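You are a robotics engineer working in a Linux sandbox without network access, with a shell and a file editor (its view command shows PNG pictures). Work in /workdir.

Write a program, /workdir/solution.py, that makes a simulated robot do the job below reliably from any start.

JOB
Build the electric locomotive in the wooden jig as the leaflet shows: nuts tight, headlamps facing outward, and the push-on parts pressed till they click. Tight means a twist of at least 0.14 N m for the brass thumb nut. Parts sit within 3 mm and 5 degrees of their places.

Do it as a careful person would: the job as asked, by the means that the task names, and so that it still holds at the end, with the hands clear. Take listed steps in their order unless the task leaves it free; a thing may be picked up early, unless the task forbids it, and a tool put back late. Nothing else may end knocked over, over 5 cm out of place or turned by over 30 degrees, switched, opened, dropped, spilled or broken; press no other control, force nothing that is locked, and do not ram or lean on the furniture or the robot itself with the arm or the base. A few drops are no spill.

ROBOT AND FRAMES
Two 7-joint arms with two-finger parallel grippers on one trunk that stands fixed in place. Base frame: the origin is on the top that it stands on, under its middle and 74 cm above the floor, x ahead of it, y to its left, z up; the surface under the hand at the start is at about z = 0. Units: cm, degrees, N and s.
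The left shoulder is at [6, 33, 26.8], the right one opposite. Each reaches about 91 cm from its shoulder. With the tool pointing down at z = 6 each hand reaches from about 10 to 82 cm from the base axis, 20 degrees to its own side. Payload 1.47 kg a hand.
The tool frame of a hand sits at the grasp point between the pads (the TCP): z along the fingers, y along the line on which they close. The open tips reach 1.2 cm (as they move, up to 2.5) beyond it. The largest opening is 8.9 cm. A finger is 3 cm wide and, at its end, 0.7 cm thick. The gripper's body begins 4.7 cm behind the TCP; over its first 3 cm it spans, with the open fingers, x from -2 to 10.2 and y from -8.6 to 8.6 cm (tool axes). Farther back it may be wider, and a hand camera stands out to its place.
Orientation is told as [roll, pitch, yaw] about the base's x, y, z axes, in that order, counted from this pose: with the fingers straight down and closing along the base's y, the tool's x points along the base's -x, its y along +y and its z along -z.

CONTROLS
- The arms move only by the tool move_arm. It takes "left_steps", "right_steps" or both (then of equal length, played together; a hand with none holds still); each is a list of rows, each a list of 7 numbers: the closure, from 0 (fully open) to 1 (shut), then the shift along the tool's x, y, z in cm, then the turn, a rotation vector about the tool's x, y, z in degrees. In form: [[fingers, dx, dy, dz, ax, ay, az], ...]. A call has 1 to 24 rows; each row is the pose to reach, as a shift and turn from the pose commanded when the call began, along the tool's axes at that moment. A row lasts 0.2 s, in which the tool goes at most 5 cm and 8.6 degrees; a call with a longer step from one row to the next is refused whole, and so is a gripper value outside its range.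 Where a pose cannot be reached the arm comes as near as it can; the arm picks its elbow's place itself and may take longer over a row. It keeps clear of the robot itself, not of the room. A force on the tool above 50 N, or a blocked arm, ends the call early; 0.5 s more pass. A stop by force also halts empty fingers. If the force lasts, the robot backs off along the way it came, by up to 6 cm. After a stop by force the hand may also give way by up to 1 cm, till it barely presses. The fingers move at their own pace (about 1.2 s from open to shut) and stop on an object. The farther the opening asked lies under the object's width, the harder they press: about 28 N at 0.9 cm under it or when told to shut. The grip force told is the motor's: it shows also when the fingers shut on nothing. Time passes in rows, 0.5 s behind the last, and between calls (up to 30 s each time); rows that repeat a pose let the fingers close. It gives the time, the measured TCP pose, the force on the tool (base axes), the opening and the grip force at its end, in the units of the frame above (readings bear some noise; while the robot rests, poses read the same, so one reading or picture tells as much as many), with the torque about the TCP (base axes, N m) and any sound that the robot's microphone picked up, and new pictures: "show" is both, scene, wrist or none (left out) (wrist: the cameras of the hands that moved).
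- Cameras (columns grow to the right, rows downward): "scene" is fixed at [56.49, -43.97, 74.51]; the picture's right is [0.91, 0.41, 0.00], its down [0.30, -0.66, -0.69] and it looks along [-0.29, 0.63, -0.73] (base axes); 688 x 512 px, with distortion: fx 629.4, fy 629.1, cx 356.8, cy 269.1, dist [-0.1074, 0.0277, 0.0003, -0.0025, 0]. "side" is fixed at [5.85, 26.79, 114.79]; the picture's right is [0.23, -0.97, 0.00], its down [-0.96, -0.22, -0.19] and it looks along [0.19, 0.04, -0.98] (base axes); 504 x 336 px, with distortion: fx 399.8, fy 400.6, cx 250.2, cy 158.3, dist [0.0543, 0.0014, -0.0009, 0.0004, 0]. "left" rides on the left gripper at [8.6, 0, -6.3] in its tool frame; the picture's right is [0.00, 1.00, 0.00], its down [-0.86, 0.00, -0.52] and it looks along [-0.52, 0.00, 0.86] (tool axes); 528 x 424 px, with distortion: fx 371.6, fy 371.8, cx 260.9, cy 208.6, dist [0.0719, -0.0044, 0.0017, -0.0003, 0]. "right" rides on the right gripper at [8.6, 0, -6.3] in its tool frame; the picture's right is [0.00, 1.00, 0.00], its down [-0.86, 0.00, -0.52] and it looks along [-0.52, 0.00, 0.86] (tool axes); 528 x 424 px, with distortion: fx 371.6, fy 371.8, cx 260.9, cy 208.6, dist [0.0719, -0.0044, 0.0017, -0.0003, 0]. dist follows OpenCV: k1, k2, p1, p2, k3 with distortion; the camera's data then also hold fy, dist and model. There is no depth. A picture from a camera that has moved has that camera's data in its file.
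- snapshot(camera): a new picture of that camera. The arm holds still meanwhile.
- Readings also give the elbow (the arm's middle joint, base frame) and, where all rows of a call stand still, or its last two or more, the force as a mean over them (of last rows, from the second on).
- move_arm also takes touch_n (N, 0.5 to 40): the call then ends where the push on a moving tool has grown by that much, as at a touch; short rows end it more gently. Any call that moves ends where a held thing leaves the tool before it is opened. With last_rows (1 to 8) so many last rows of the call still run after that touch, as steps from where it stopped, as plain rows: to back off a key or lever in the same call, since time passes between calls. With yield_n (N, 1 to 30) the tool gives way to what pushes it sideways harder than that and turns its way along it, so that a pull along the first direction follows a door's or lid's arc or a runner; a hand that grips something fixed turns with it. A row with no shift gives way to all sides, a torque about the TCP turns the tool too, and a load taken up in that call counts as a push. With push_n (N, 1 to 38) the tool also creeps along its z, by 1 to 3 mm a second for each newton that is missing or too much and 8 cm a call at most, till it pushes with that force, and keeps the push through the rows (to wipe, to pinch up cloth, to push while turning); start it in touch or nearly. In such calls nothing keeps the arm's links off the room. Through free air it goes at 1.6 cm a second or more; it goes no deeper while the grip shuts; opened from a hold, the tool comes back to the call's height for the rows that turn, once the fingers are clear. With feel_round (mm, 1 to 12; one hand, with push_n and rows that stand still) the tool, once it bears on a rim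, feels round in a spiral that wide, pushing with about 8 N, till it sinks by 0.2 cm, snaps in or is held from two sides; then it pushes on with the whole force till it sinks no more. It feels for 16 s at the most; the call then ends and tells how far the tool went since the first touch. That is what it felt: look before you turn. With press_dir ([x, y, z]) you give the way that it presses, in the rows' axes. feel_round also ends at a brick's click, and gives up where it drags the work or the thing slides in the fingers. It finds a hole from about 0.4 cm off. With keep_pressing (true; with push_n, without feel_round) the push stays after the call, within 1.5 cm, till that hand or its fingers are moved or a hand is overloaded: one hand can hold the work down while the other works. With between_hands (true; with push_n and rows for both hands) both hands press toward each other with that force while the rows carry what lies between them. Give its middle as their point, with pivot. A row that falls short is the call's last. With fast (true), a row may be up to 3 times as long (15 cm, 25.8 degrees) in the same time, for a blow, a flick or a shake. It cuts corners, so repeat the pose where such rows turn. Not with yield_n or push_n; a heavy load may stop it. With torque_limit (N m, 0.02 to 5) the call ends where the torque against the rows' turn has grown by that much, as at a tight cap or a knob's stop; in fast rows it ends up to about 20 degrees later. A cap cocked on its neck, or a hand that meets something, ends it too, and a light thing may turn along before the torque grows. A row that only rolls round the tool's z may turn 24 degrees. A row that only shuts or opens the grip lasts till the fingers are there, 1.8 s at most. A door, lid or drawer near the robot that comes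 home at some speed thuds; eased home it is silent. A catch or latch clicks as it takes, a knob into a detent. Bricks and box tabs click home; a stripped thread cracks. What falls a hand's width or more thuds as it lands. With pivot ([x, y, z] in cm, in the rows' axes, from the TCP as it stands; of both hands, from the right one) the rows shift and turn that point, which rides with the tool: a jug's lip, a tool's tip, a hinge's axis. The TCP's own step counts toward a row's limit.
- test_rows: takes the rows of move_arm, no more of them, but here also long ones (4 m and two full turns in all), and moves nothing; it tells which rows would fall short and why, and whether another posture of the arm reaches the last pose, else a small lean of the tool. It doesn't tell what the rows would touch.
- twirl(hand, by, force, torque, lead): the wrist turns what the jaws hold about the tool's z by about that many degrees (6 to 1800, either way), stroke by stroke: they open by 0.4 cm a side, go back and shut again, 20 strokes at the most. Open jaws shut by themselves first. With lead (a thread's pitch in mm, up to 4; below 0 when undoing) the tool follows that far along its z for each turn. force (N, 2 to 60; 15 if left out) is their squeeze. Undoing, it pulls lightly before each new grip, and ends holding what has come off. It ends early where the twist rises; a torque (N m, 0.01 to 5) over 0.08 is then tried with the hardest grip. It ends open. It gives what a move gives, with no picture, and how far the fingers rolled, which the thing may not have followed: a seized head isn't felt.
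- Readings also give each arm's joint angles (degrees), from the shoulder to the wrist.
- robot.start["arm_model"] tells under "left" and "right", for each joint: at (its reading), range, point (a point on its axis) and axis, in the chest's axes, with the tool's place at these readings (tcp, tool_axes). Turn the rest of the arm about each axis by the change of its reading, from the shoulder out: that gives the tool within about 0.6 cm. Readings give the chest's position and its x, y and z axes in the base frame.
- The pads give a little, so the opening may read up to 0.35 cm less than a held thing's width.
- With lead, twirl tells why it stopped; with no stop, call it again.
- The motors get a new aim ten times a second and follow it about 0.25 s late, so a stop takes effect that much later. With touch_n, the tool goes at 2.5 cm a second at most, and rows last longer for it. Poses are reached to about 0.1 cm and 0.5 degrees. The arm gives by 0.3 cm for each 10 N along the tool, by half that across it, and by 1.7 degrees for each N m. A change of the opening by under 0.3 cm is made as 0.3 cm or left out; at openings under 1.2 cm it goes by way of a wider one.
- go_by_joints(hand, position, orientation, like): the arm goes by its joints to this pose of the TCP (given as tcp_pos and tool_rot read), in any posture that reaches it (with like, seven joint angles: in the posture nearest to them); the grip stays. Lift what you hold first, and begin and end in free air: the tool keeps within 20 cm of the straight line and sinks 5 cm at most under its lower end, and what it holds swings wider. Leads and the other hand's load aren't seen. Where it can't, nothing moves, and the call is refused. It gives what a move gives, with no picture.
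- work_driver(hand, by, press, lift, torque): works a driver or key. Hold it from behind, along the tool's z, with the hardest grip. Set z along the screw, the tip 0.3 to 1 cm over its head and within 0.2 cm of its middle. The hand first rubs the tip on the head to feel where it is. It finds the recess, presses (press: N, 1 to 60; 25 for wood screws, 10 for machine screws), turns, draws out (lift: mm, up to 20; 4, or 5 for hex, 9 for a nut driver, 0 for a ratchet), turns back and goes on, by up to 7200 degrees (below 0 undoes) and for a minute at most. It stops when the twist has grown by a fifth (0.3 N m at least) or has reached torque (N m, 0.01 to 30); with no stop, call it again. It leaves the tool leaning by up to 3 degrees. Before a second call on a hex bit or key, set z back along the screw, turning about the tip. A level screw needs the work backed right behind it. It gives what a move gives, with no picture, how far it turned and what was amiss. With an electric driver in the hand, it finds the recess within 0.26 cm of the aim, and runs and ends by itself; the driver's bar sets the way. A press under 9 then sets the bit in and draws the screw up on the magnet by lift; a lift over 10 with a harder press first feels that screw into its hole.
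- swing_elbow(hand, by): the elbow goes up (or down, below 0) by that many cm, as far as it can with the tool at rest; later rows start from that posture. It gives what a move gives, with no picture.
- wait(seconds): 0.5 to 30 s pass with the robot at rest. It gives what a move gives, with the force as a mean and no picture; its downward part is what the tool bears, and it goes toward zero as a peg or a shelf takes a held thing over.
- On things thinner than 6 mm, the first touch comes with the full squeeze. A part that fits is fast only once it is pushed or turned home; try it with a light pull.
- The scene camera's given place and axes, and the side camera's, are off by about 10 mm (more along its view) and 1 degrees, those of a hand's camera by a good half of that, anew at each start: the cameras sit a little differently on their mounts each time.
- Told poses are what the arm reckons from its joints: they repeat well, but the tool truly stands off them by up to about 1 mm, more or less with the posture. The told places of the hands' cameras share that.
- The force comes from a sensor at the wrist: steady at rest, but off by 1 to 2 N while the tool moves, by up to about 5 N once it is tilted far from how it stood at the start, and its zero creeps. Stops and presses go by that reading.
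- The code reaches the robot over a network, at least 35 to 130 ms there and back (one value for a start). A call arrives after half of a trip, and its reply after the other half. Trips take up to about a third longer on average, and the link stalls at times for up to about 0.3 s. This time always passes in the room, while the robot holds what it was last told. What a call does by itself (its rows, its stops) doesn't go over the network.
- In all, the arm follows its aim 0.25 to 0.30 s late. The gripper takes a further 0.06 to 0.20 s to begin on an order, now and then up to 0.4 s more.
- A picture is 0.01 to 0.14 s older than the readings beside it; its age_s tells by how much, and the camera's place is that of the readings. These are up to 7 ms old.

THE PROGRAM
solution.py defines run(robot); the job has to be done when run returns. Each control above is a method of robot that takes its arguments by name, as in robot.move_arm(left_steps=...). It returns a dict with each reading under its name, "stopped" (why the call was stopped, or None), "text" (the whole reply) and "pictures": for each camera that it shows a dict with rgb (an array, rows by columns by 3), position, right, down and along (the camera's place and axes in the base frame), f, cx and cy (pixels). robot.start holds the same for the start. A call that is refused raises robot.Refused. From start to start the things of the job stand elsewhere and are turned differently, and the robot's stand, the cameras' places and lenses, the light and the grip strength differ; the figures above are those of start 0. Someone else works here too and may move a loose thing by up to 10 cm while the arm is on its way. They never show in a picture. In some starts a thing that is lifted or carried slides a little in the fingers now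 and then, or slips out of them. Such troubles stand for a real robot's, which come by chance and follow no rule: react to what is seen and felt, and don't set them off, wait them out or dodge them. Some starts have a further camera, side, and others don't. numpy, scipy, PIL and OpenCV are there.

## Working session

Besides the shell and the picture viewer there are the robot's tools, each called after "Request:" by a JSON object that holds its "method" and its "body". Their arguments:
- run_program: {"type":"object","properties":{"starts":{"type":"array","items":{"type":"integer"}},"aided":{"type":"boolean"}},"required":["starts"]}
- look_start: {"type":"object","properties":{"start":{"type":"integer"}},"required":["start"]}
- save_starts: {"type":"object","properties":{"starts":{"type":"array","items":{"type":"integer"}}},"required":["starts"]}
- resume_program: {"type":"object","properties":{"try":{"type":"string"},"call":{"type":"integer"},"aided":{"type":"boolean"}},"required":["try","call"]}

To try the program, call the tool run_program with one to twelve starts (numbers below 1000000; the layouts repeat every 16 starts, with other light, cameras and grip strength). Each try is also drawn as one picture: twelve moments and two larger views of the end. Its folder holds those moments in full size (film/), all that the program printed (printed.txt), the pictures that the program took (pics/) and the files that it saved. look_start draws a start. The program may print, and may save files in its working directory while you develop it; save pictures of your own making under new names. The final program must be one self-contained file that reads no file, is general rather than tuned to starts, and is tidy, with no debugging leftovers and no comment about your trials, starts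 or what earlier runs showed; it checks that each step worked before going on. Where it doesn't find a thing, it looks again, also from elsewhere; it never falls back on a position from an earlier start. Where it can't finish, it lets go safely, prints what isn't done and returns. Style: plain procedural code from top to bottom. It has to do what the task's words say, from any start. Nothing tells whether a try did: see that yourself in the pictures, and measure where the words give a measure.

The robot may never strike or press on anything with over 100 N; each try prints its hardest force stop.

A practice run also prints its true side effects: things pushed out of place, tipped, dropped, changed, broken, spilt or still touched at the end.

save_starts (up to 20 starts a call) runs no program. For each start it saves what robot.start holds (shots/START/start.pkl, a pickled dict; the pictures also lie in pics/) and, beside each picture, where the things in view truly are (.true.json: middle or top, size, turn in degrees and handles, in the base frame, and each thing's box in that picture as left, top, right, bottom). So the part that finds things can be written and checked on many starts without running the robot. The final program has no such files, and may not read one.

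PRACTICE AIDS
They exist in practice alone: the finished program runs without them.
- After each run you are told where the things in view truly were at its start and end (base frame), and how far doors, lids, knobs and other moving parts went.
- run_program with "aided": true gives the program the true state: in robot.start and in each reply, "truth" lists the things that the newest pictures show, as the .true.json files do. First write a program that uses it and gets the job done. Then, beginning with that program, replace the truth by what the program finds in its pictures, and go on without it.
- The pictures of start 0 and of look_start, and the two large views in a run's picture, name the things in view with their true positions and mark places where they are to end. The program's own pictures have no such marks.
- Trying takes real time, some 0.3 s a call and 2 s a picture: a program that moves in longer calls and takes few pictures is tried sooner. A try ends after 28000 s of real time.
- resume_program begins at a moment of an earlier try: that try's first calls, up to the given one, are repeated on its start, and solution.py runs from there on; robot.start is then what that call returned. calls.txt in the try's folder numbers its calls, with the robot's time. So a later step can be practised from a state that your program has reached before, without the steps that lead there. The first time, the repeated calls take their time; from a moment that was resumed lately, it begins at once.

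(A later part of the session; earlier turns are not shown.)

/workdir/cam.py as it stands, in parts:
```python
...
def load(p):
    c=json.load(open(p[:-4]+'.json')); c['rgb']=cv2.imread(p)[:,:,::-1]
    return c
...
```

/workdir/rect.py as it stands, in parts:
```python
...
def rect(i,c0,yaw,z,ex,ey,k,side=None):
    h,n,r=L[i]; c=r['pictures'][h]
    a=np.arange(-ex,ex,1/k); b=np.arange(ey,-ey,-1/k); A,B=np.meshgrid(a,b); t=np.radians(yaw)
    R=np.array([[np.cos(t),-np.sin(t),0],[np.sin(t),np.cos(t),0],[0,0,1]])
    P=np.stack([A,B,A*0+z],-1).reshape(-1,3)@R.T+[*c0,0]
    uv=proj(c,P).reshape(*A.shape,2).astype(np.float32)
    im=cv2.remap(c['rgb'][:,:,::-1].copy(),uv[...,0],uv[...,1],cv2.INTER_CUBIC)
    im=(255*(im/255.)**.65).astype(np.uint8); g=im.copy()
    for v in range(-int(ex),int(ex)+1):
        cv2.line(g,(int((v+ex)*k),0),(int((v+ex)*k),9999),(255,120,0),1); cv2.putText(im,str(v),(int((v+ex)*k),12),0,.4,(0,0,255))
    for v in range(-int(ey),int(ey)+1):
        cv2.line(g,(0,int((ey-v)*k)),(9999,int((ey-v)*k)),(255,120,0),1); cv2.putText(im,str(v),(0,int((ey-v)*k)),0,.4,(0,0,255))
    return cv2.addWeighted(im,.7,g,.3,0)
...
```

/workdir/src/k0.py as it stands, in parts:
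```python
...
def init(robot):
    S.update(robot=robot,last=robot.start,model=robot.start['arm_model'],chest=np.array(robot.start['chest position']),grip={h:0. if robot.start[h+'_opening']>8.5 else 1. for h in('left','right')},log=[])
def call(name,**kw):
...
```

View /workdir/v/a.png

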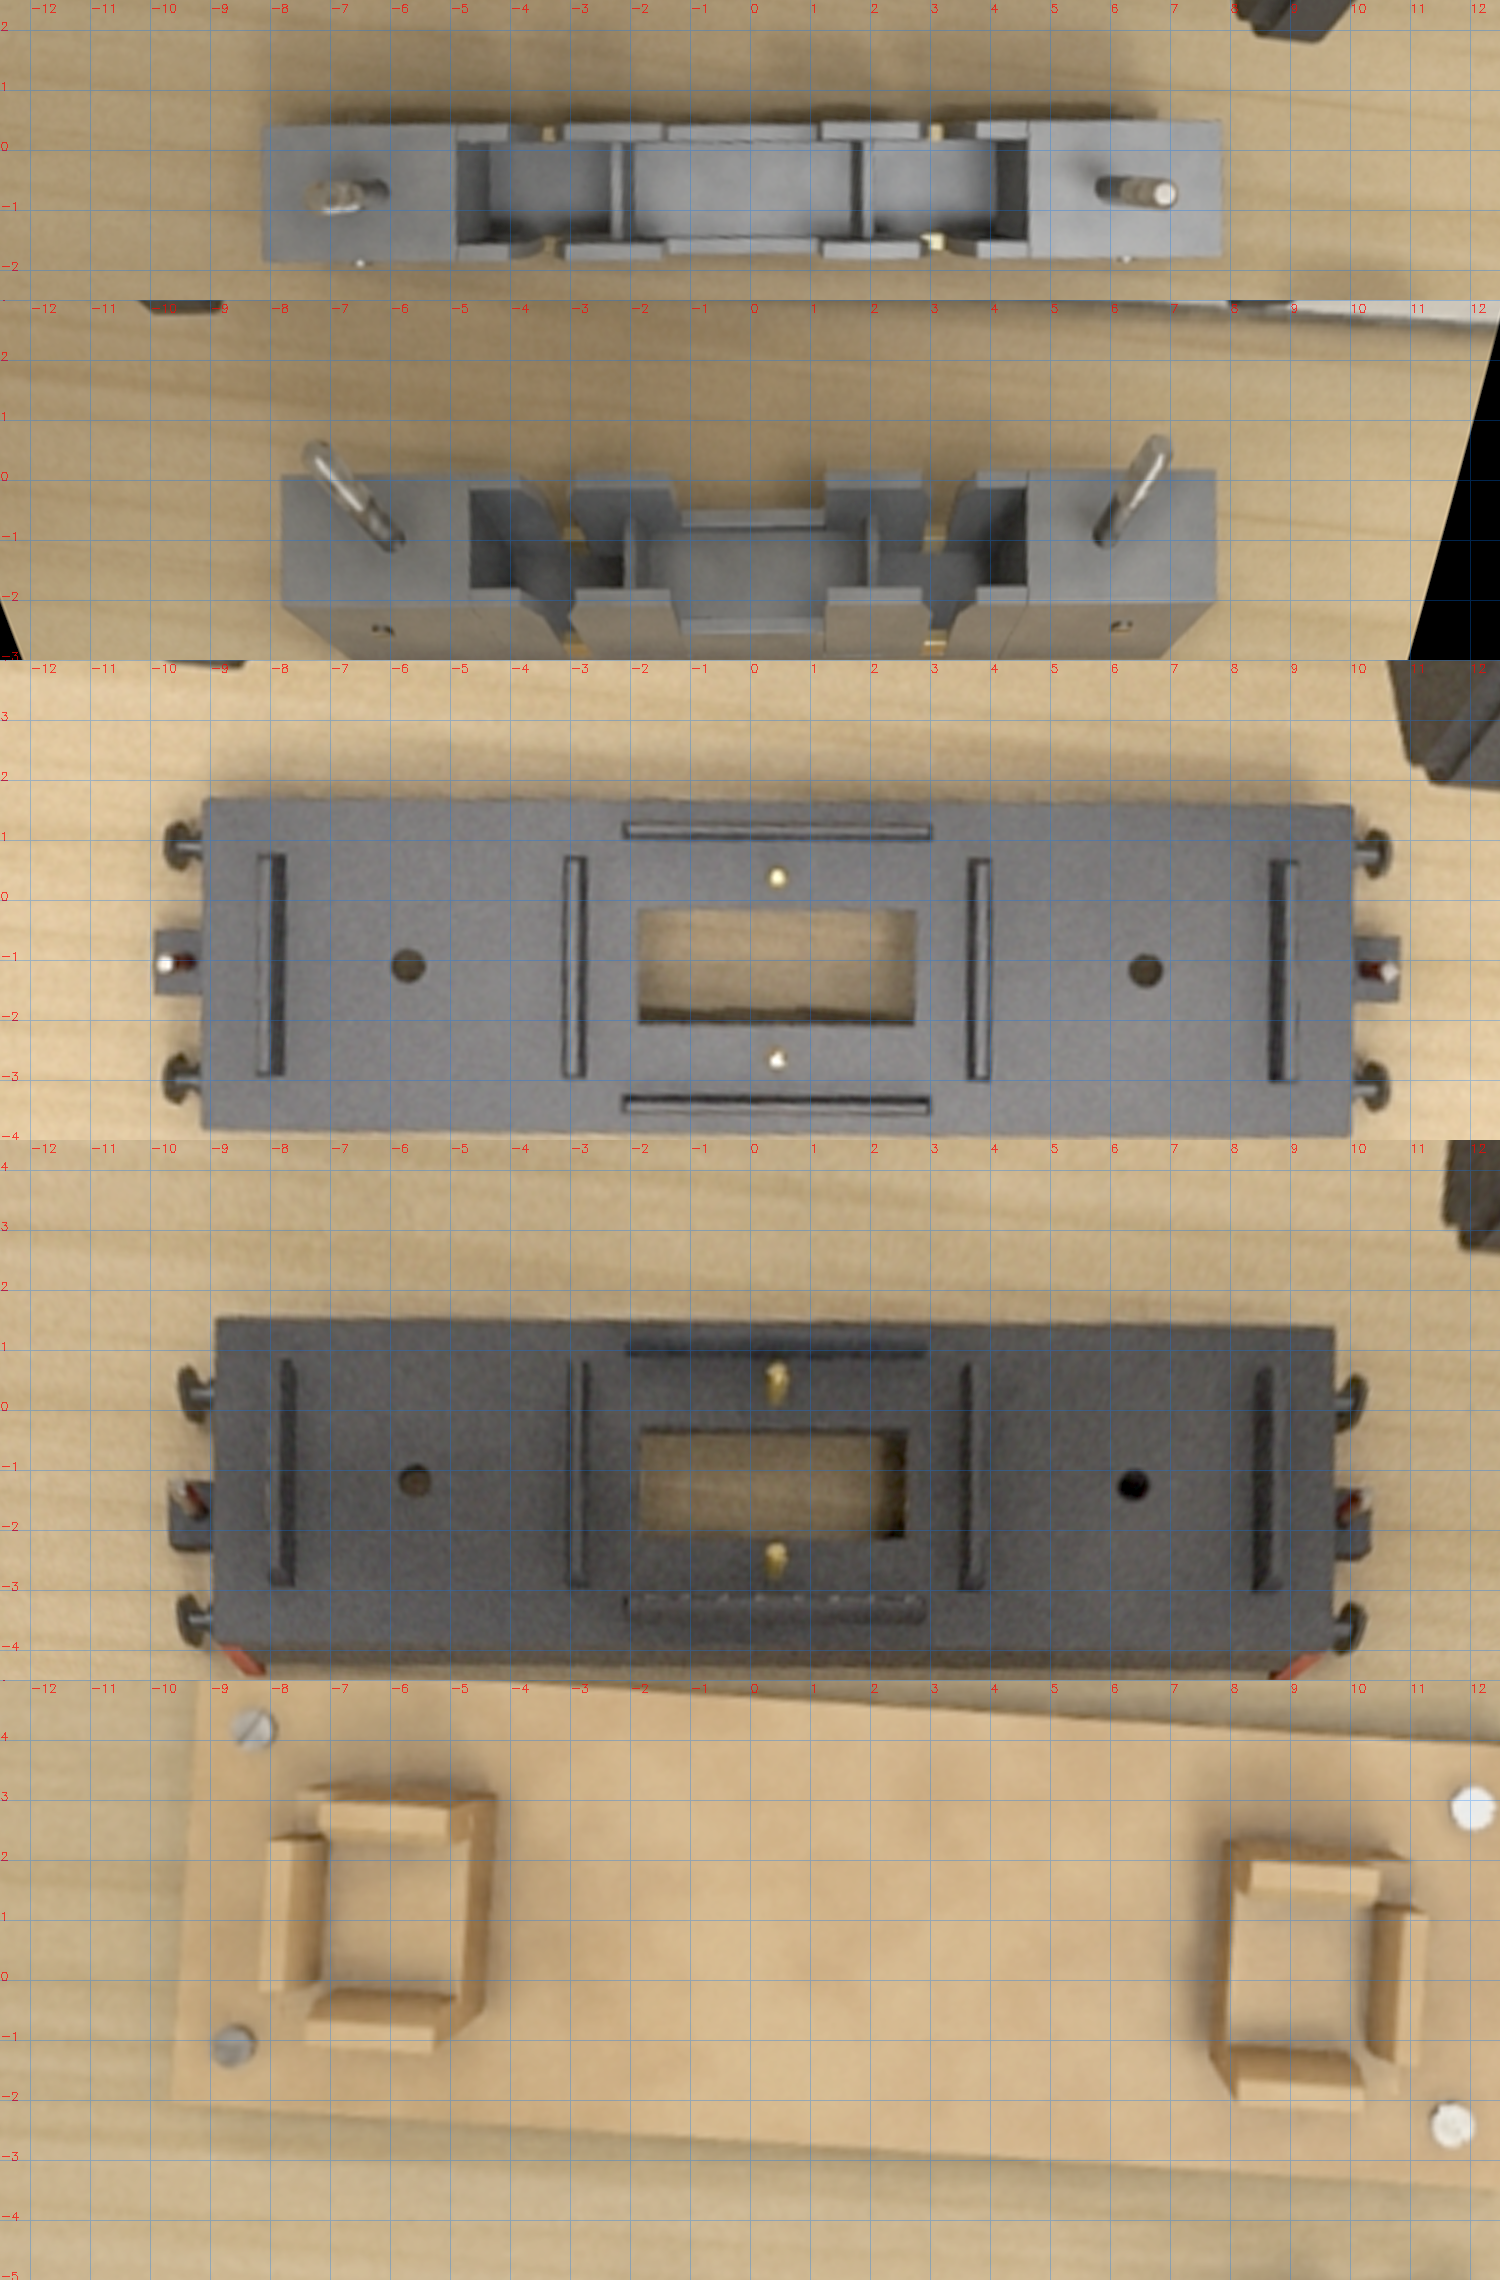

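```bash
cd /workdir; cat > src/a_base.py <<'E'
"""Builds the model locomotive of the leaflet in its wooden jig.

The hand cameras map the table and are calibrated on the jig. Every part is then located by fitting a
geometric model to the pictures, picked up, checked in the hand, put on by feel and checked in its seat.
Units are cm, degrees and N. A pose is a 4 x 4 matrix.
"""
import cv2
import numpy as np
from scipy.spatial.transform import Rotation

HANDS = ("left", "right")
DOWN = np.diag([-1.0, 1.0, -1.0])
UP = np.array([0.0, 0.0, 1.0])
inv = np.linalg.inv
norm = np.linalg.norm
state = {}


# ---------------------------------------------------------------- poses

def pose(position=(0, 0, 0), turn=(0, 0, 0)):
    """A pose from a position and a rotation vector."""
    T = np.eye(4)
    T[:3, :3] = Rotation.from_rotvec(turn, degrees=True).as_matrix()
    T[:3, 3] = position
    return T


def flat(x, y, z=0.0, yaw=0.0):
    return pose((x, y, z), (0, 0, yaw))


def raised(T, height):
    return flat(0, 0, height) @ T


def tool(position, yaw, tilt=0.0):
    """A hand pose with the fingers down; a positive tilt leans the wrist away from the camera."""
    T = flat(*position, yaw) @ pose(turn=(0, tilt, 0))
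    T[:3, :3] = T[:3, :3] @ DOWN
    return T


def apply(T, points):
    return np.asarray(points) @ T[:3, :3].T + T[:3, 3]


def gap(A, B):
    """Shift and rotation vector from pose A to pose B, in the axes of A."""
    D = inv(A) @ B
    return np.r_[D[:3, 3], Rotation.from_matrix(D[:3, :3]).as_rotvec(degrees=True)]


def yaw_of(T):
    """The turn about the vertical of a hand or of an upright part."""
    return np.degrees(np.arctan2(-T[..., 0, 1], T[..., 1, 1]))


def lean_of(T):
    return np.degrees(np.arccos(np.clip(T[2, 2], -1, 1)))


def wrap(angle, period=360):
    return (angle + period / 2) % period - period / 2


def unit(v):
    return v / (norm(v, axis=-1, keepdims=True) + 1e-12)

E
cat > src/b_solid.py <<'E'

# ---------------------------------------------------------------- solid models

def bar(axis, outline, start, end, paint, taper=1.0):
    """A convex solid: an outline in the two other axes, drawn out along one. With no length it is a mark."""
    outline = np.array(outline, float)
    top = outline.mean(0) + (outline - outline.mean(0)) * taper
    k = "xyz".index(axis)
    mark = start == end
    start -= 0.004 * np.sign(end) * mark
    return [(np.insert(outline, k, start, axis=1), np.insert(top, k, end, axis=1), paint, mark)]


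def rectangle(u0, u1, v0, v1):
    return [(u0, v0), (u1, v0), (u1, v1), (u0, v1)]


def box(x0, x1, y0, y1, z0, z1, paint):
    return bar("z", rectangle(x0, x1, y0, y1), z0, z1, paint)


def arc(u, v, radius, first, last, count):
    a = np.radians(np.linspace(first, last, count))
    return list(zip(u + radius * np.cos(a), v + radius * np.sin(a)))


def rod(axis, u, v, radius, start, end, paint, taper=1.0):
    sides = 28 if radius > 0.6 else 14
    return bar(axis, arc(u, v, radius, 0, 360, sides + 1)[:-1], start, end, paint, taper)


def pin(x, y, radius, foot, top, paint):
    return rod("z", x, y, radius, foot, top - 0.15, paint) + rod("z", x, y, radius, top - 0.15, top, paint, 0.6)


def mirrored(axes, solids):
    for axis in axes:
        flip = np.where(np.arange(3) == "xyz".index(axis), -1, 1)
        solids = solids + [(low * flip, high * flip, paint, mark) for low, high, paint, mark in solids]
    return solids


def depths(model, points):
    """How far each point lies outside each solid of a model (below 0 inside)."""
    return np.maximum.reduceat(points @ model["normals"].T - model["levels"], model["firsts"], axis=1)


def build_model(solids, spacing=0.15):
    """Face planes, points along the edges and points on the surface of a set of convex solids."""
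    normals, levels, firsts, edges, skin = [], [], [], [], []
    for number, (low, high, paint, mark) in enumerate(solids):
        n = len(low)
        middle = (low + high).mean(0) / 2
        faces = [np.array([low[i], low[(i + 1) % n], high[(i + 1) % n], high[i]]) for i in range(n)] + [low, high]
        centres = np.array([face.mean(0) for face in faces])
        areas = np.array([np.cross(face, np.roll(face, -1, 0)).sum(0) / 2 for face in faces])
        out = unit(areas) * np.sign(((centres - middle) * areas).sum(1, keepdims=True))
        firsts.append(len(normals))
        normals += list(out)
        levels += list((out * centres).sum(1))
        lines = [(high[i], high[(i + 1) % n], i, n + 1) for i in range(n)]
        if not mark:
            lines += [(low[i], low[(i + 1) % n], i, n) for i in range(n)]
            lines += [(low[i], high[i], i, (i - 1) % n) for i in range(n)]
        for a, b, f, g in lines:
            count = int(np.ceil(norm(b - a) / spacing))
            along = unit(b - a)
            inward = [unit(centres[k] - a - along * ((centres[k] - a) @ along)) for k in (f, g)]
            facts = np.r_[along, out[n + 1 if mark else f], out[g], inward[0], inward[1], number, norm(b - a) / count]
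            edges += [np.r_[a + (b - a) * (k + 0.5) / count, facts] for k in range(count)]
        for k in [n + 1] if mark else range(n + 2):
            face = faces[k]
            count = max(1, int(norm(areas[k]) / (1.5 * spacing) ** 2))
            fans = np.cumsum(norm(np.cross(face - centres[k], np.roll(face, -1, 0) - centres[k]), axis=1))
            u, v = (np.arange(count) + 0.5) / count, (np.arange(count) * 0.618 + 0.45) % 1
            i = np.searchsorted(fans, u * fans[-1])
            w = ((u * fans[-1] - np.r_[0, fans][i]) / np.diff(np.r_[0, fans])[i])[:, None]
            rim = face[i] * (1 - w) + face[(i + 1) % len(face)] * w
            points = centres[k] + (rim - centres[k]) * np.sqrt(v)[:, None]
            skin.append(np.c_[points, np.tile(np.r_[out[k], number, norm(areas[k]) / count], (count, 1))])
    corners = [np.vstack(solid[:2]) for solid in solids]
    model = dict(normals=np.array(normals), levels=np.array(levels), firsts=np.array(firsts), corners=corners,
                 paints=np.array([solid[2] for solid in solids]), marks=np.array([solid[3] for solid in solids]),
                 low=np.vstack(corners).min(0), high=np.vstack(corners).max(0))
    edges, skin = np.array(edges), np.vstack(skin)
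    owner = edges[:, 18].astype(int)
    others = (np.arange(len(solids)) != owner[:, None]) & ~model["marks"]
    alike = model["paints"] == model["paints"][owner][:, None]
    real, bare = model["marks"][owner], []
    for out, inward in ((edges[:, 6:9], edges[:, 12:15]), (edges[:, 9:12], edges[:, 15:18])):
        def within(rise, run):
            return (depths(model, edges[:, :3] + 0.012 * out * rise + 0.03 * inward * run) < 0) & others
        bare.append(~within(1, 1).any(1))
        real = real | bare[-1] & ((~(within(-1, -1) & alike).any(1)) | within(1, -1).any(1))
    sharp = ((edges[:, 6:9] * edges[:, 9:12]).sum(1) < 0.85) | model["marks"][owner]
    edges[~bare[0], 6:9], edges[~bare[1], 9:12] = edges[~bare[0], 9:12], edges[~bare[1], 6:9]
    edges = edges[real]
    model.update(edge=edges[:, :3], along=edges[:, 3:6], side_a=edges[:, 6:9], side_b=edges[:, 9:12],
                 owner=owner[real], length=edges[:, 19], sharp=sharp[real])
    owner = skin[:, 6].astype(int)
    covering = np.where(model["marks"], np.arange(len(solids)) > owner[:, None], np.arange(len(solids)) != owner[:, None])
    under = depths(model, skin[:, :3] + 0.003 * skin[:, 3:6]) < np.where(model["marks"], 0.02, 0)
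    skin = skin[~(under & covering).any(1)]
    model.update(skin=skin[:, :3], facing=skin[:, 3:6], skin_owner=skin[:, 6].astype(int), area=skin[:, 7])
    return model


def hidden(model, points, eye, owner=None):
    """Which points a model hides from an eye, all in the model's axes."""
    ray = eye - points
    start = points + 0.03 * unit(ray)
    with np.errstate(divide="ignore", invalid="ignore"):
        a, b = (model["low"] - start) / ray, (model["high"] - start) / ray
    near = np.minimum(a, b).max(1).clip(0) < np.maximum(a, b).min(1).clip(None, 1)
    normals, levels = model["normals"].astype(np.float32), model["levels"].astype(np.float32)
    here = start[near].astype(np.float32) @ normals.T - levels
    there = normals @ eye.astype(np.float32) - levels
    with np.errstate(divide="ignore", invalid="ignore"):
        cross = here / (here - there)
    enter = np.maximum.reduceat(np.where(here > 0, np.where(there > 0, 2, cross), 0), model["firsts"], axis=1)
    leave = np.minimum.reduceat(np.where((here <= 0) & (there > 0), cross, 1), model["firsts"], axis=1)
    hit = (enter < leave) & ~model["marks"]
    if owner is not None:
        hit[np.arange(len(hit)), owner[near]] = False
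    near[near] = hit.any(1)
    return near

E
cat > src/d_fit.py <<'E'

# ---------------------------------------------------------------- fitting models to pictures

MOUNT = np.array([[0, -0.8567, -0.5158, 8.62], [1, 0, 0, 0], [0, -0.5158, 0.8567, -6.25], [0, 0, 0, 1]])


def make_view(hand, picture, opening):
    told = np.eye(4)
    told[:3, :3] = Rotation.from_matrix(np.array([picture[k] for k in ("right", "down", "along")]).T).as_matrix()
    told[:3, 3] = picture["position"]
    return dict(hand=hand, rgb=np.ascontiguousarray(picture["rgb"], np.uint8), told=told, tool=told @ inv(MOUNT),
                opening=opening, focal=np.array([picture["f"], picture.get("fy", picture["f"])]),
                centre=np.array([picture["cx"], picture["cy"]]), dist=np.array(picture.get("dist", np.zeros(5)), float))


def camera(view):
    return view["told"] @ state["mount"][view["hand"]]


def project(view, points):
    """Pixels of points in the base frame; those behind or far beside the camera land outside the picture."""
    q = apply(inv(camera(view)), points)
    x, y = (np.clip(q[..., k] / np.maximum(q[..., 2], 1e-3), -1.5, 1.5) for k in (0, 1))
    k1, k2, p1, p2, k3 = view["dist"]
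    r = x * x + y * y
    stretch = 1 + r * (k1 + r * (k2 + r * k3))
    u = x * stretch + 2 * p1 * x * y + p2 * (r + 2 * x * x)
    v = y * stretch + 2 * p2 * x * y + p1 * (r + 2 * y * y)
    return np.stack([u, v], -1) * view["focal"] + view["centre"]


def ground(view, pixels, height=0.0):
    """Where the rays through pixels meet a level plane."""
    lens = np.eye(3)
    lens[[0, 1], [0, 1]], lens[:2, 2] = view["focal"], view["centre"]
    xy = cv2.undistortPoints(np.array(pixels, float).reshape(-1, 1, 2), lens, view["dist"]).reshape(-1, 2)
    C = camera(view)
    rays = np.c_[xy, np.ones(len(xy))] @ C[:3, :3].T
    return C[:3, 3] + rays * ((height - C[2, 3]) / np.minimum(rays[:, 2:], -1e-3))


def inside(view, pixels, margin=2):
    return ((pixels > margin) & (pixels < np.array(view["rgb"].shape[1::-1]) - 1 - margin)).all(-1)


def sample(image, pixels):
    grid = pixels.astype(np.float32).reshape(-1, pixels.shape[-2], 2)
    found = cv2.remap(image, grid, None, cv2.INTER_LINEAR, borderMode=cv2.BORDER_REPLICATE)
    return found.reshape(pixels.shape[:-1] + image.shape[2:])


def tip_depth(opening):
    """How far the fingertips reach beyond the TCP."""
    return np.sqrt(5.5 ** 2 - (opening / 2 - 0.9) ** 2) - 3.0


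def finger_poses(view):
    shift = (0, view["opening"] / 2, tip_depth(view["opening"]))
    return [view["tool"] @ flat(0, 0, 0, yaw) @ pose(shift) for yaw in (0, 180)]


def in_sight(view, points, blockers):
    """Which points in the base frame lie in the picture, behind neither the fingers nor other things."""
    eye = camera(view)[:3, 3]
    seen = inside(view, project(view, points), 4)
    for kind, T in list(blockers) + [("finger", F) for F in finger_poses(view)]:
        back = inv(T)
        seen[seen] = ~hidden(MODELS[kind], apply(back, points[seen]), apply(back, eye))
    return seen


def thinned(chosen, most):
    return chosen[np.linspace(0, len(chosen) - 1, most).astype(int)] if len(chosen) > most else chosen


def visible_edges(view, model, T, blockers=(), most=900):
    eye = apply(inv(T), camera(view)[:3, 3])
    ray = unit(eye - model["edge"])
    a, b = (model["side_a"] * ray).sum(1), (model["side_b"] * ray).sum(1)
    facing = np.where(model["sharp"], (a > 0) | (b > 0), a * b < 0) & (np.abs((model["along"] * ray).sum(1)) < 0.96)
    chosen = thinned(np.flatnonzero(facing), most)
    chosen = chosen[in_sight(view, apply(T, model["edge"][chosen]), blockers)]
    return chosen[~hidden(model, model["edge"][chosen], eye, model["owner"][chosen])]


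def contrast(view):
    """The picture as brightness and two strengthened colour differences."""
    if "contrast" not in view:
        mix = np.array([[0.4, 0.45, 0.15], [1.3, -1.3, 0], [0, 0.9, -0.9]], np.float32)
        image = cv2.transform(view["rgb"].astype(np.float32), mix)
        image[..., 1:] = cv2.GaussianBlur(image[..., 1:], (0, 0), 0.7)
        view["contrast"] = image
    return view["contrast"]


def edge_offsets(view, points, along, reach):
    """Searches across edges: the distance in pixels to the likeliest step, its strength and the way across."""
    pixels = project(view, points)
    tangent = unit(project(view, points + 0.02 * along) - pixels)
    across = np.c_[-tangent[:, 1], tangent[:, 0]]
    steps = np.arange(-reach - 1.5, reach + 1.6, 0.5)
    line = pixels[:, None] + steps[:, None] * across[:, None]
    profile = sum(sample(contrast(view), line + side * tangent[:, None]) for side in (-1.2, 0, 1.2)) / 3
    slope = norm(profile[:, 3:] - profile[:, :-3], axis=2)
    before, peak, after = slope[:, :-2], slope[:, 1:-1], slope[:, 2:]
    spot = steps[2:-3] + 0.25 + 0.25 * (after - before) / np.maximum(2 * peak - before - after, 1e-3)
    strength = peak / (profile[:, 2:-3, 0] + 45)
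    merit = np.where((peak >= before) & (peak > after), np.minimum(strength, 0.2) * np.exp(-(spot / reach) ** 2), 0)
    best = np.arange(len(points)), merit.argmax(1)
    found = merit[best] > 0
    return np.where(found, spot[best], reach), strength[best] * found, across


def pixel_rates(view, points, across, frame):
    """Pixels that points move across their edges for each cm and degree that they move in the axes of a frame."""
    C = camera(view)
    q = apply(inv(C), points)
    n = across * view["focal"] / q[:, 2:]
    rate = np.c_[n, -(n * q[:, :2]).sum(1) / q[:, 2]] @ C[:3, :3].T @ frame[:3, :3]
    return np.c_[rate, np.radians(np.cross(apply(inv(frame), points), rate))]


def trust(strength):
    return np.clip((strength - 0.03) / 0.07, 0, 1)


def solve_robustly(rates, offsets, weights, reach, stiffness, away):
    """The step that fits most edges, held by a spring towards where the estimate began; and its information."""
    step = np.zeros(rates.shape[1])
    for scale in (reach, reach / 2, reach / 3, reach / 4):
        w = weights / (1 + ((offsets - rates @ step) / max(scale, 0.35)) ** 2) ** 2
        information = rates.T @ (rates * w[:, None]) + stiffness
        step = np.linalg.solve(information, rates.T @ (w * offsets) - stiffness @ away)
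    return step, information


def refine(kind, T, views, spread, reaches=(4, 2.5, 1.5, 1.5), blockers=(), most=900, axes=None):
    """Fits a model's edges to views. spread is how far it may shift and turn, along upright axes by default.

    Returns the pose, the share of the visible edges that the pictures show, and the standard errors.
    """
    model = MODELS[kind]
    frame = np.eye(4)
    frame[:3, :3] = np.eye(3) if axes is None else axes[:3, :3]
    stiffness, away = np.diag(1 / np.array(spread, float) ** 2), np.zeros(6)
    for turn, reach in enumerate(reaches):
        if turn in (0, len(reaches) - 2):
            chosen = [visible_edges(view, model, T, blockers, most) for view in views]
        frame[:3, 3] = apply(T, (model["low"] + model["high"]) / 2)
        rows = []
        for view, i in zip(views, chosen):
            if len(i) > 5:
                points = apply(T, model["edge"][i])
                offsets, strength, across = edge_offsets(view, points, model["along"][i] @ T[:3, :3].T, reach)
                rows.append(np.c_[pixel_rates(view, points, across, frame), offsets, trust(strength),
                                  model["length"][i] / model["length"][i].mean()])
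        if not rows:
            return T, 0.0, np.array(spread, float)
        rows = np.vstack(rows)
        step, information = solve_robustly(rows[:, :6], rows[:, 6], rows[:, 7] * rows[:, 8], reach, stiffness, away)
        away += step
        T = frame @ pose(step[:3], step[3:]) @ inv(frame) @ T
    match = np.average(rows[:, 7] * np.exp(-((rows[:, 6] - rows[:, :6] @ step) / 0.9) ** 2), weights=rows[:, 8])
    return T, match, np.sqrt(np.diag(inv(information)))

E
cat > src/c_parts.py <<'E'

# ---------------------------------------------------------------- the parts
# Each stands upright on z = 0 with x along the locomotive; bonnet, coupling and lamp face +x.

def shape_finger():
    return (box(-1.55, 1.55, -0.03, 0.75, -4.0, 0.05, "black") + box(-1.0, 1.0, 0.75, 1.45, -5.0, -1.0, "black"))


def shape_jig():
    cheek = [(1.25, 2.5), (2.0, 2.5), (2.0, 3.9), (1.65, 3.9), (1.25, 3.1)]
    stop = [(8.45, 2.5), (9.2, 2.5), (9.2, 3.9), (8.85, 3.9), (8.45, 3.1)]
    return (box(-11.8, 11.8, -3.8, 3.8, 0, 1.2, "beech")
            + mirrored("x", box(6.3, 9.2, -2.0, 2.0, 1.2, 2.5, "beech") + bar("y", stop, -1.251, 1.251, "beech"))
            + mirrored("xy", bar("x", cheek, 6.3, 8.451, "beech") + rod("z", 10.8, 2.8, 0.38, 1.25, 1.25, "steel")))


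def shape_chassis():
    inner = [(1.35, 1.7), (3.1, 1.7), (3.1, 3.0), (1.35, 3.0)]
    outer = [(3.6, 1.7), (5.0, 1.7), (5.0, 3.0), (4.2, 3.0)]
    return (box(-5.0, 5.0, -0.88, 0.88, 0, 0.6, "grey") + box(-2.1, 2.1, -0.88, 0.88, 0.6, 1.3, "grey")
            + mirrored("y", box(-5.0, 5.0, 0.88, 1.17, 0, 1.7, "grey"))
            + mirrored("xy", bar("y", inner, 0.88, 1.17, "grey") + bar("y", outer, 0.88, 1.17, "grey"))
            + mirrored("x", box(5.0, 8.4, -1.17, 1.17, 0, 3.0, "grey") + box(2.1, 2.3, -0.88, 0.88, 0.6, 2.0, "grey")
                       + pin(6.45, 0, 0.24, 3.0, 5.5, "steel")))


def shape_footplate():
    end = (box(2.4, 10.05, -2.9, 2.9, 0.9, 1.45, "black") + rod("z", 6.45, 0, 0.29, 1.45, 1.45, "hole")
           + bar("y", [(3.3, 1.45), (3.7, 1.45), (3.58, 1.9), (3.42, 1.9)], -1.92, 1.92, "black")
           + bar("y", [(8.6, 1.45), (9.0, 1.45), (8.88, 1.9), (8.72, 1.9)], -1.92, 1.92, "black")
           + box(9.75, 10.05, -2.9, 2.9, 0, 0.9, "red") + box(10.05, 11.3, -0.6, 0.6, 0.05, 0.4, "black")
           + pin(10.8, 0, 0.18, 0.4, 1.3, "steel"))
    side = (box(-2.4, 2.4, 1.0, 2.9, 0.9, 1.45, "black") + pin(0, 1.55, 0.181, 1.45, 2.2, "brass")
            + bar("x", [(2.2, 1.45), (2.55, 1.45), (2.45, 1.9), (2.3, 1.9)], -2.65, 2.65, "black"))
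    buffer = rod("x", 2.05, 0.8, 0.2, 10.05, 10.6, "black") + rod("x", 2.05, 0.8, 0.45, 10.6, 10.8, "black")
    return mirrored("x", end) + mirrored("y", side) + mirrored("xy", buffer)

E
cat > src/c_models.py <<'E'

MODELS = {name[6:]: build_model(make()) for name, make in list(globals().items()) if name.startswith("shape_")}

E
cat > dev.py <<'E'
import pickle, ast, re, time, sys, glob, json, os
for f in ('a_base','b_solid','c_parts','c_models','d_fit'): exec(open(f'/workdir/src/{f}.py').read())
state['mount']={h:np.eye(4) for h in HANDS}
def load_log(p):
    return [dict(make_view(h,r['pictures'][h],r[h+'_opening']),name=n) for h,n,r in pickle.load(open(p,'rb'))]
def overlay(view,items,N=480,pad=1.15,blockers=(),centre=None,half=None,gamma=.7,raw=False):
    pts=np.vstack([project(view,apply(T,np.vstack(MODELS[k]['corners']))) for k,T in items]) if centre is None else None
    c=(pts.min(0)+pts.max(0))/2 if centre is None else np.array(centre); w=(pts.max(0)-pts.min(0)).max()/2*pad+3 if half is None else half
    k=N/2/w; M=np.array([[k,0,N/2-k*c[0]],[0,k,N/2-k*c[1]]])
    im=cv2.warpAffine(view['rgb'][:,:,::-1],M,(N,N),flags=cv2.INTER_CUBIC); im=(255*(im/255.)**gamma).astype(np.uint8)
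    if raw: return im
    for kind,T in items:
        m=MODELS[kind]; i=visible_edges(view,m,T,[b for b in list(items)+list(blockers) if b[1] is not T],5000)
        if len(i)==0: continue
        P=apply(T,m['edge'][i]); A=m['along'][i]@T[:3,:3].T
        o,s,_=edge_offsets(view,P,A,1.5); g=trust(s)*np.exp(-(o/.9)**2)
        for p,q in zip(project(view,P)@M[:,:2].T+M[:,2],g):
            cv2.circle(im,(int(p[0]*8),int(p[1]*8)),8,(0,255,0) if q>.4 else (255,0,255),-1,cv2.LINE_AA,3)
    return im
def sheet(ims,cols,path='v/a.png'):
    ims=list(ims)
    while len(ims)%cols: ims.append(ims[0]*0)
    cv2.imwrite(path,np.vstack([np.hstack(ims[i:i+cols]) for i in range(0,len(ims),cols)]))
E
cat > t.py <<'E'
from dev import *
L=pickle.load(open('runs/004_start5/log.pkl','rb'))+pickle.load(open('runs/005_start1/log.pkl','rb'))
D=[]
for h,n,r in L:
    v=make_view(h,r['pictures'][h],8.9); T=np.eye(4); T[:3,:3]=Rotation.from_euler('xyz',r[h+'_tool_rot'],degrees=True).as_matrix()@DOWN; T[:3,3]=r[h+'_tcp_pos']
    D.append(gap(T,v['tool']))
D=np.array(D); print(D[:57].mean(0).round(3),D[:57].std(0).round(3),D[57:].mean(0).round(3),D[57:].std(0).round(3))
V=load_log('runs/004_start5/log.pkl')
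for k in MODELS: print(k,len(MODELS[k]['edge']),len(MODELS[k]['skin']),len(MODELS[k]['normals']))
ims=[]
for k,T,name in (('chassis',flat(40.4,29.5,0,-83),'chassis'),('footplate',flat(40.4,-5.3,0,-85),'foot'),('jig',flat(26.4,7.1,0,-89),'jig')):
    for v in [v for v in V if v['name']==name]:
        t=time.time(); F,m,e=refine(k,T,[v],[2,2,1,2,2,5],(25,20,12,8,6,4,2.5,1.5,1.5)); print(k,gap(T,F).round(2),round(m,2),round(time.time()-t,2))
        ims.append(overlay(v,[(k,F)],pad=1.05))
sheet(ims,4)
E
python3 t.py
```

```text
[ 0.119 -0.001  0.071  0.04  -0.05   0.011] [0.167 0.046 0.099 0.053 0.051 0.031] [-0.033 -0.02   0.014 -0.012 -0.077  0.038] [0.064 0.059 0.026 0.052 0.06  0.044]
finger 400 956 12
jig 2018 10167 124
chassis 2012 4689 160
footplate 3640 6184 372
chassis [-0.13 -0.69 -0.91  0.27  1.74  0.26] 0.64 0.1
chassis [-0.49 -0.24 -1.01 -0.08  1.12  0.38] 0.62 0.08
chassis [-0.09 -0.31 -1.22  1.15  0.68  0.56] 0.54 0.09
chassis [ 0.28 -0.12 -1.04  1.79 -0.77  0.23] 0.64 0.09
footplate [ 0.46 -1.17 -1.18 -0.22 -0.22 -0.33] 0.76 0.1
footplate [-0.09 -0.69 -1.48  0.45  0.31 -0.33] 0.7 0.1
footplate [ 0.49 -0.17 -1.6  -8.96  0.21 -0.28] 0.34 0.1
footplate [ 0.47  0.28 -1.49  0.72 -0.13 -0.49] 0.65 0.1
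jig [ 0.08 -0.31 -1.05 -3.21  0.07 -0.69] 0.51 0.09
jig [-0.16  0.36 -1.1  -2.    0.88 -0.57] 0.49 0.09
jig [-0.1   0.41 -1.39  0.94 -1.76 -1.34] 0.39 0.09
jig [-0.07  0.41 -1.26 -1.57 -1.16 -0.52] 0.46 0.1
```

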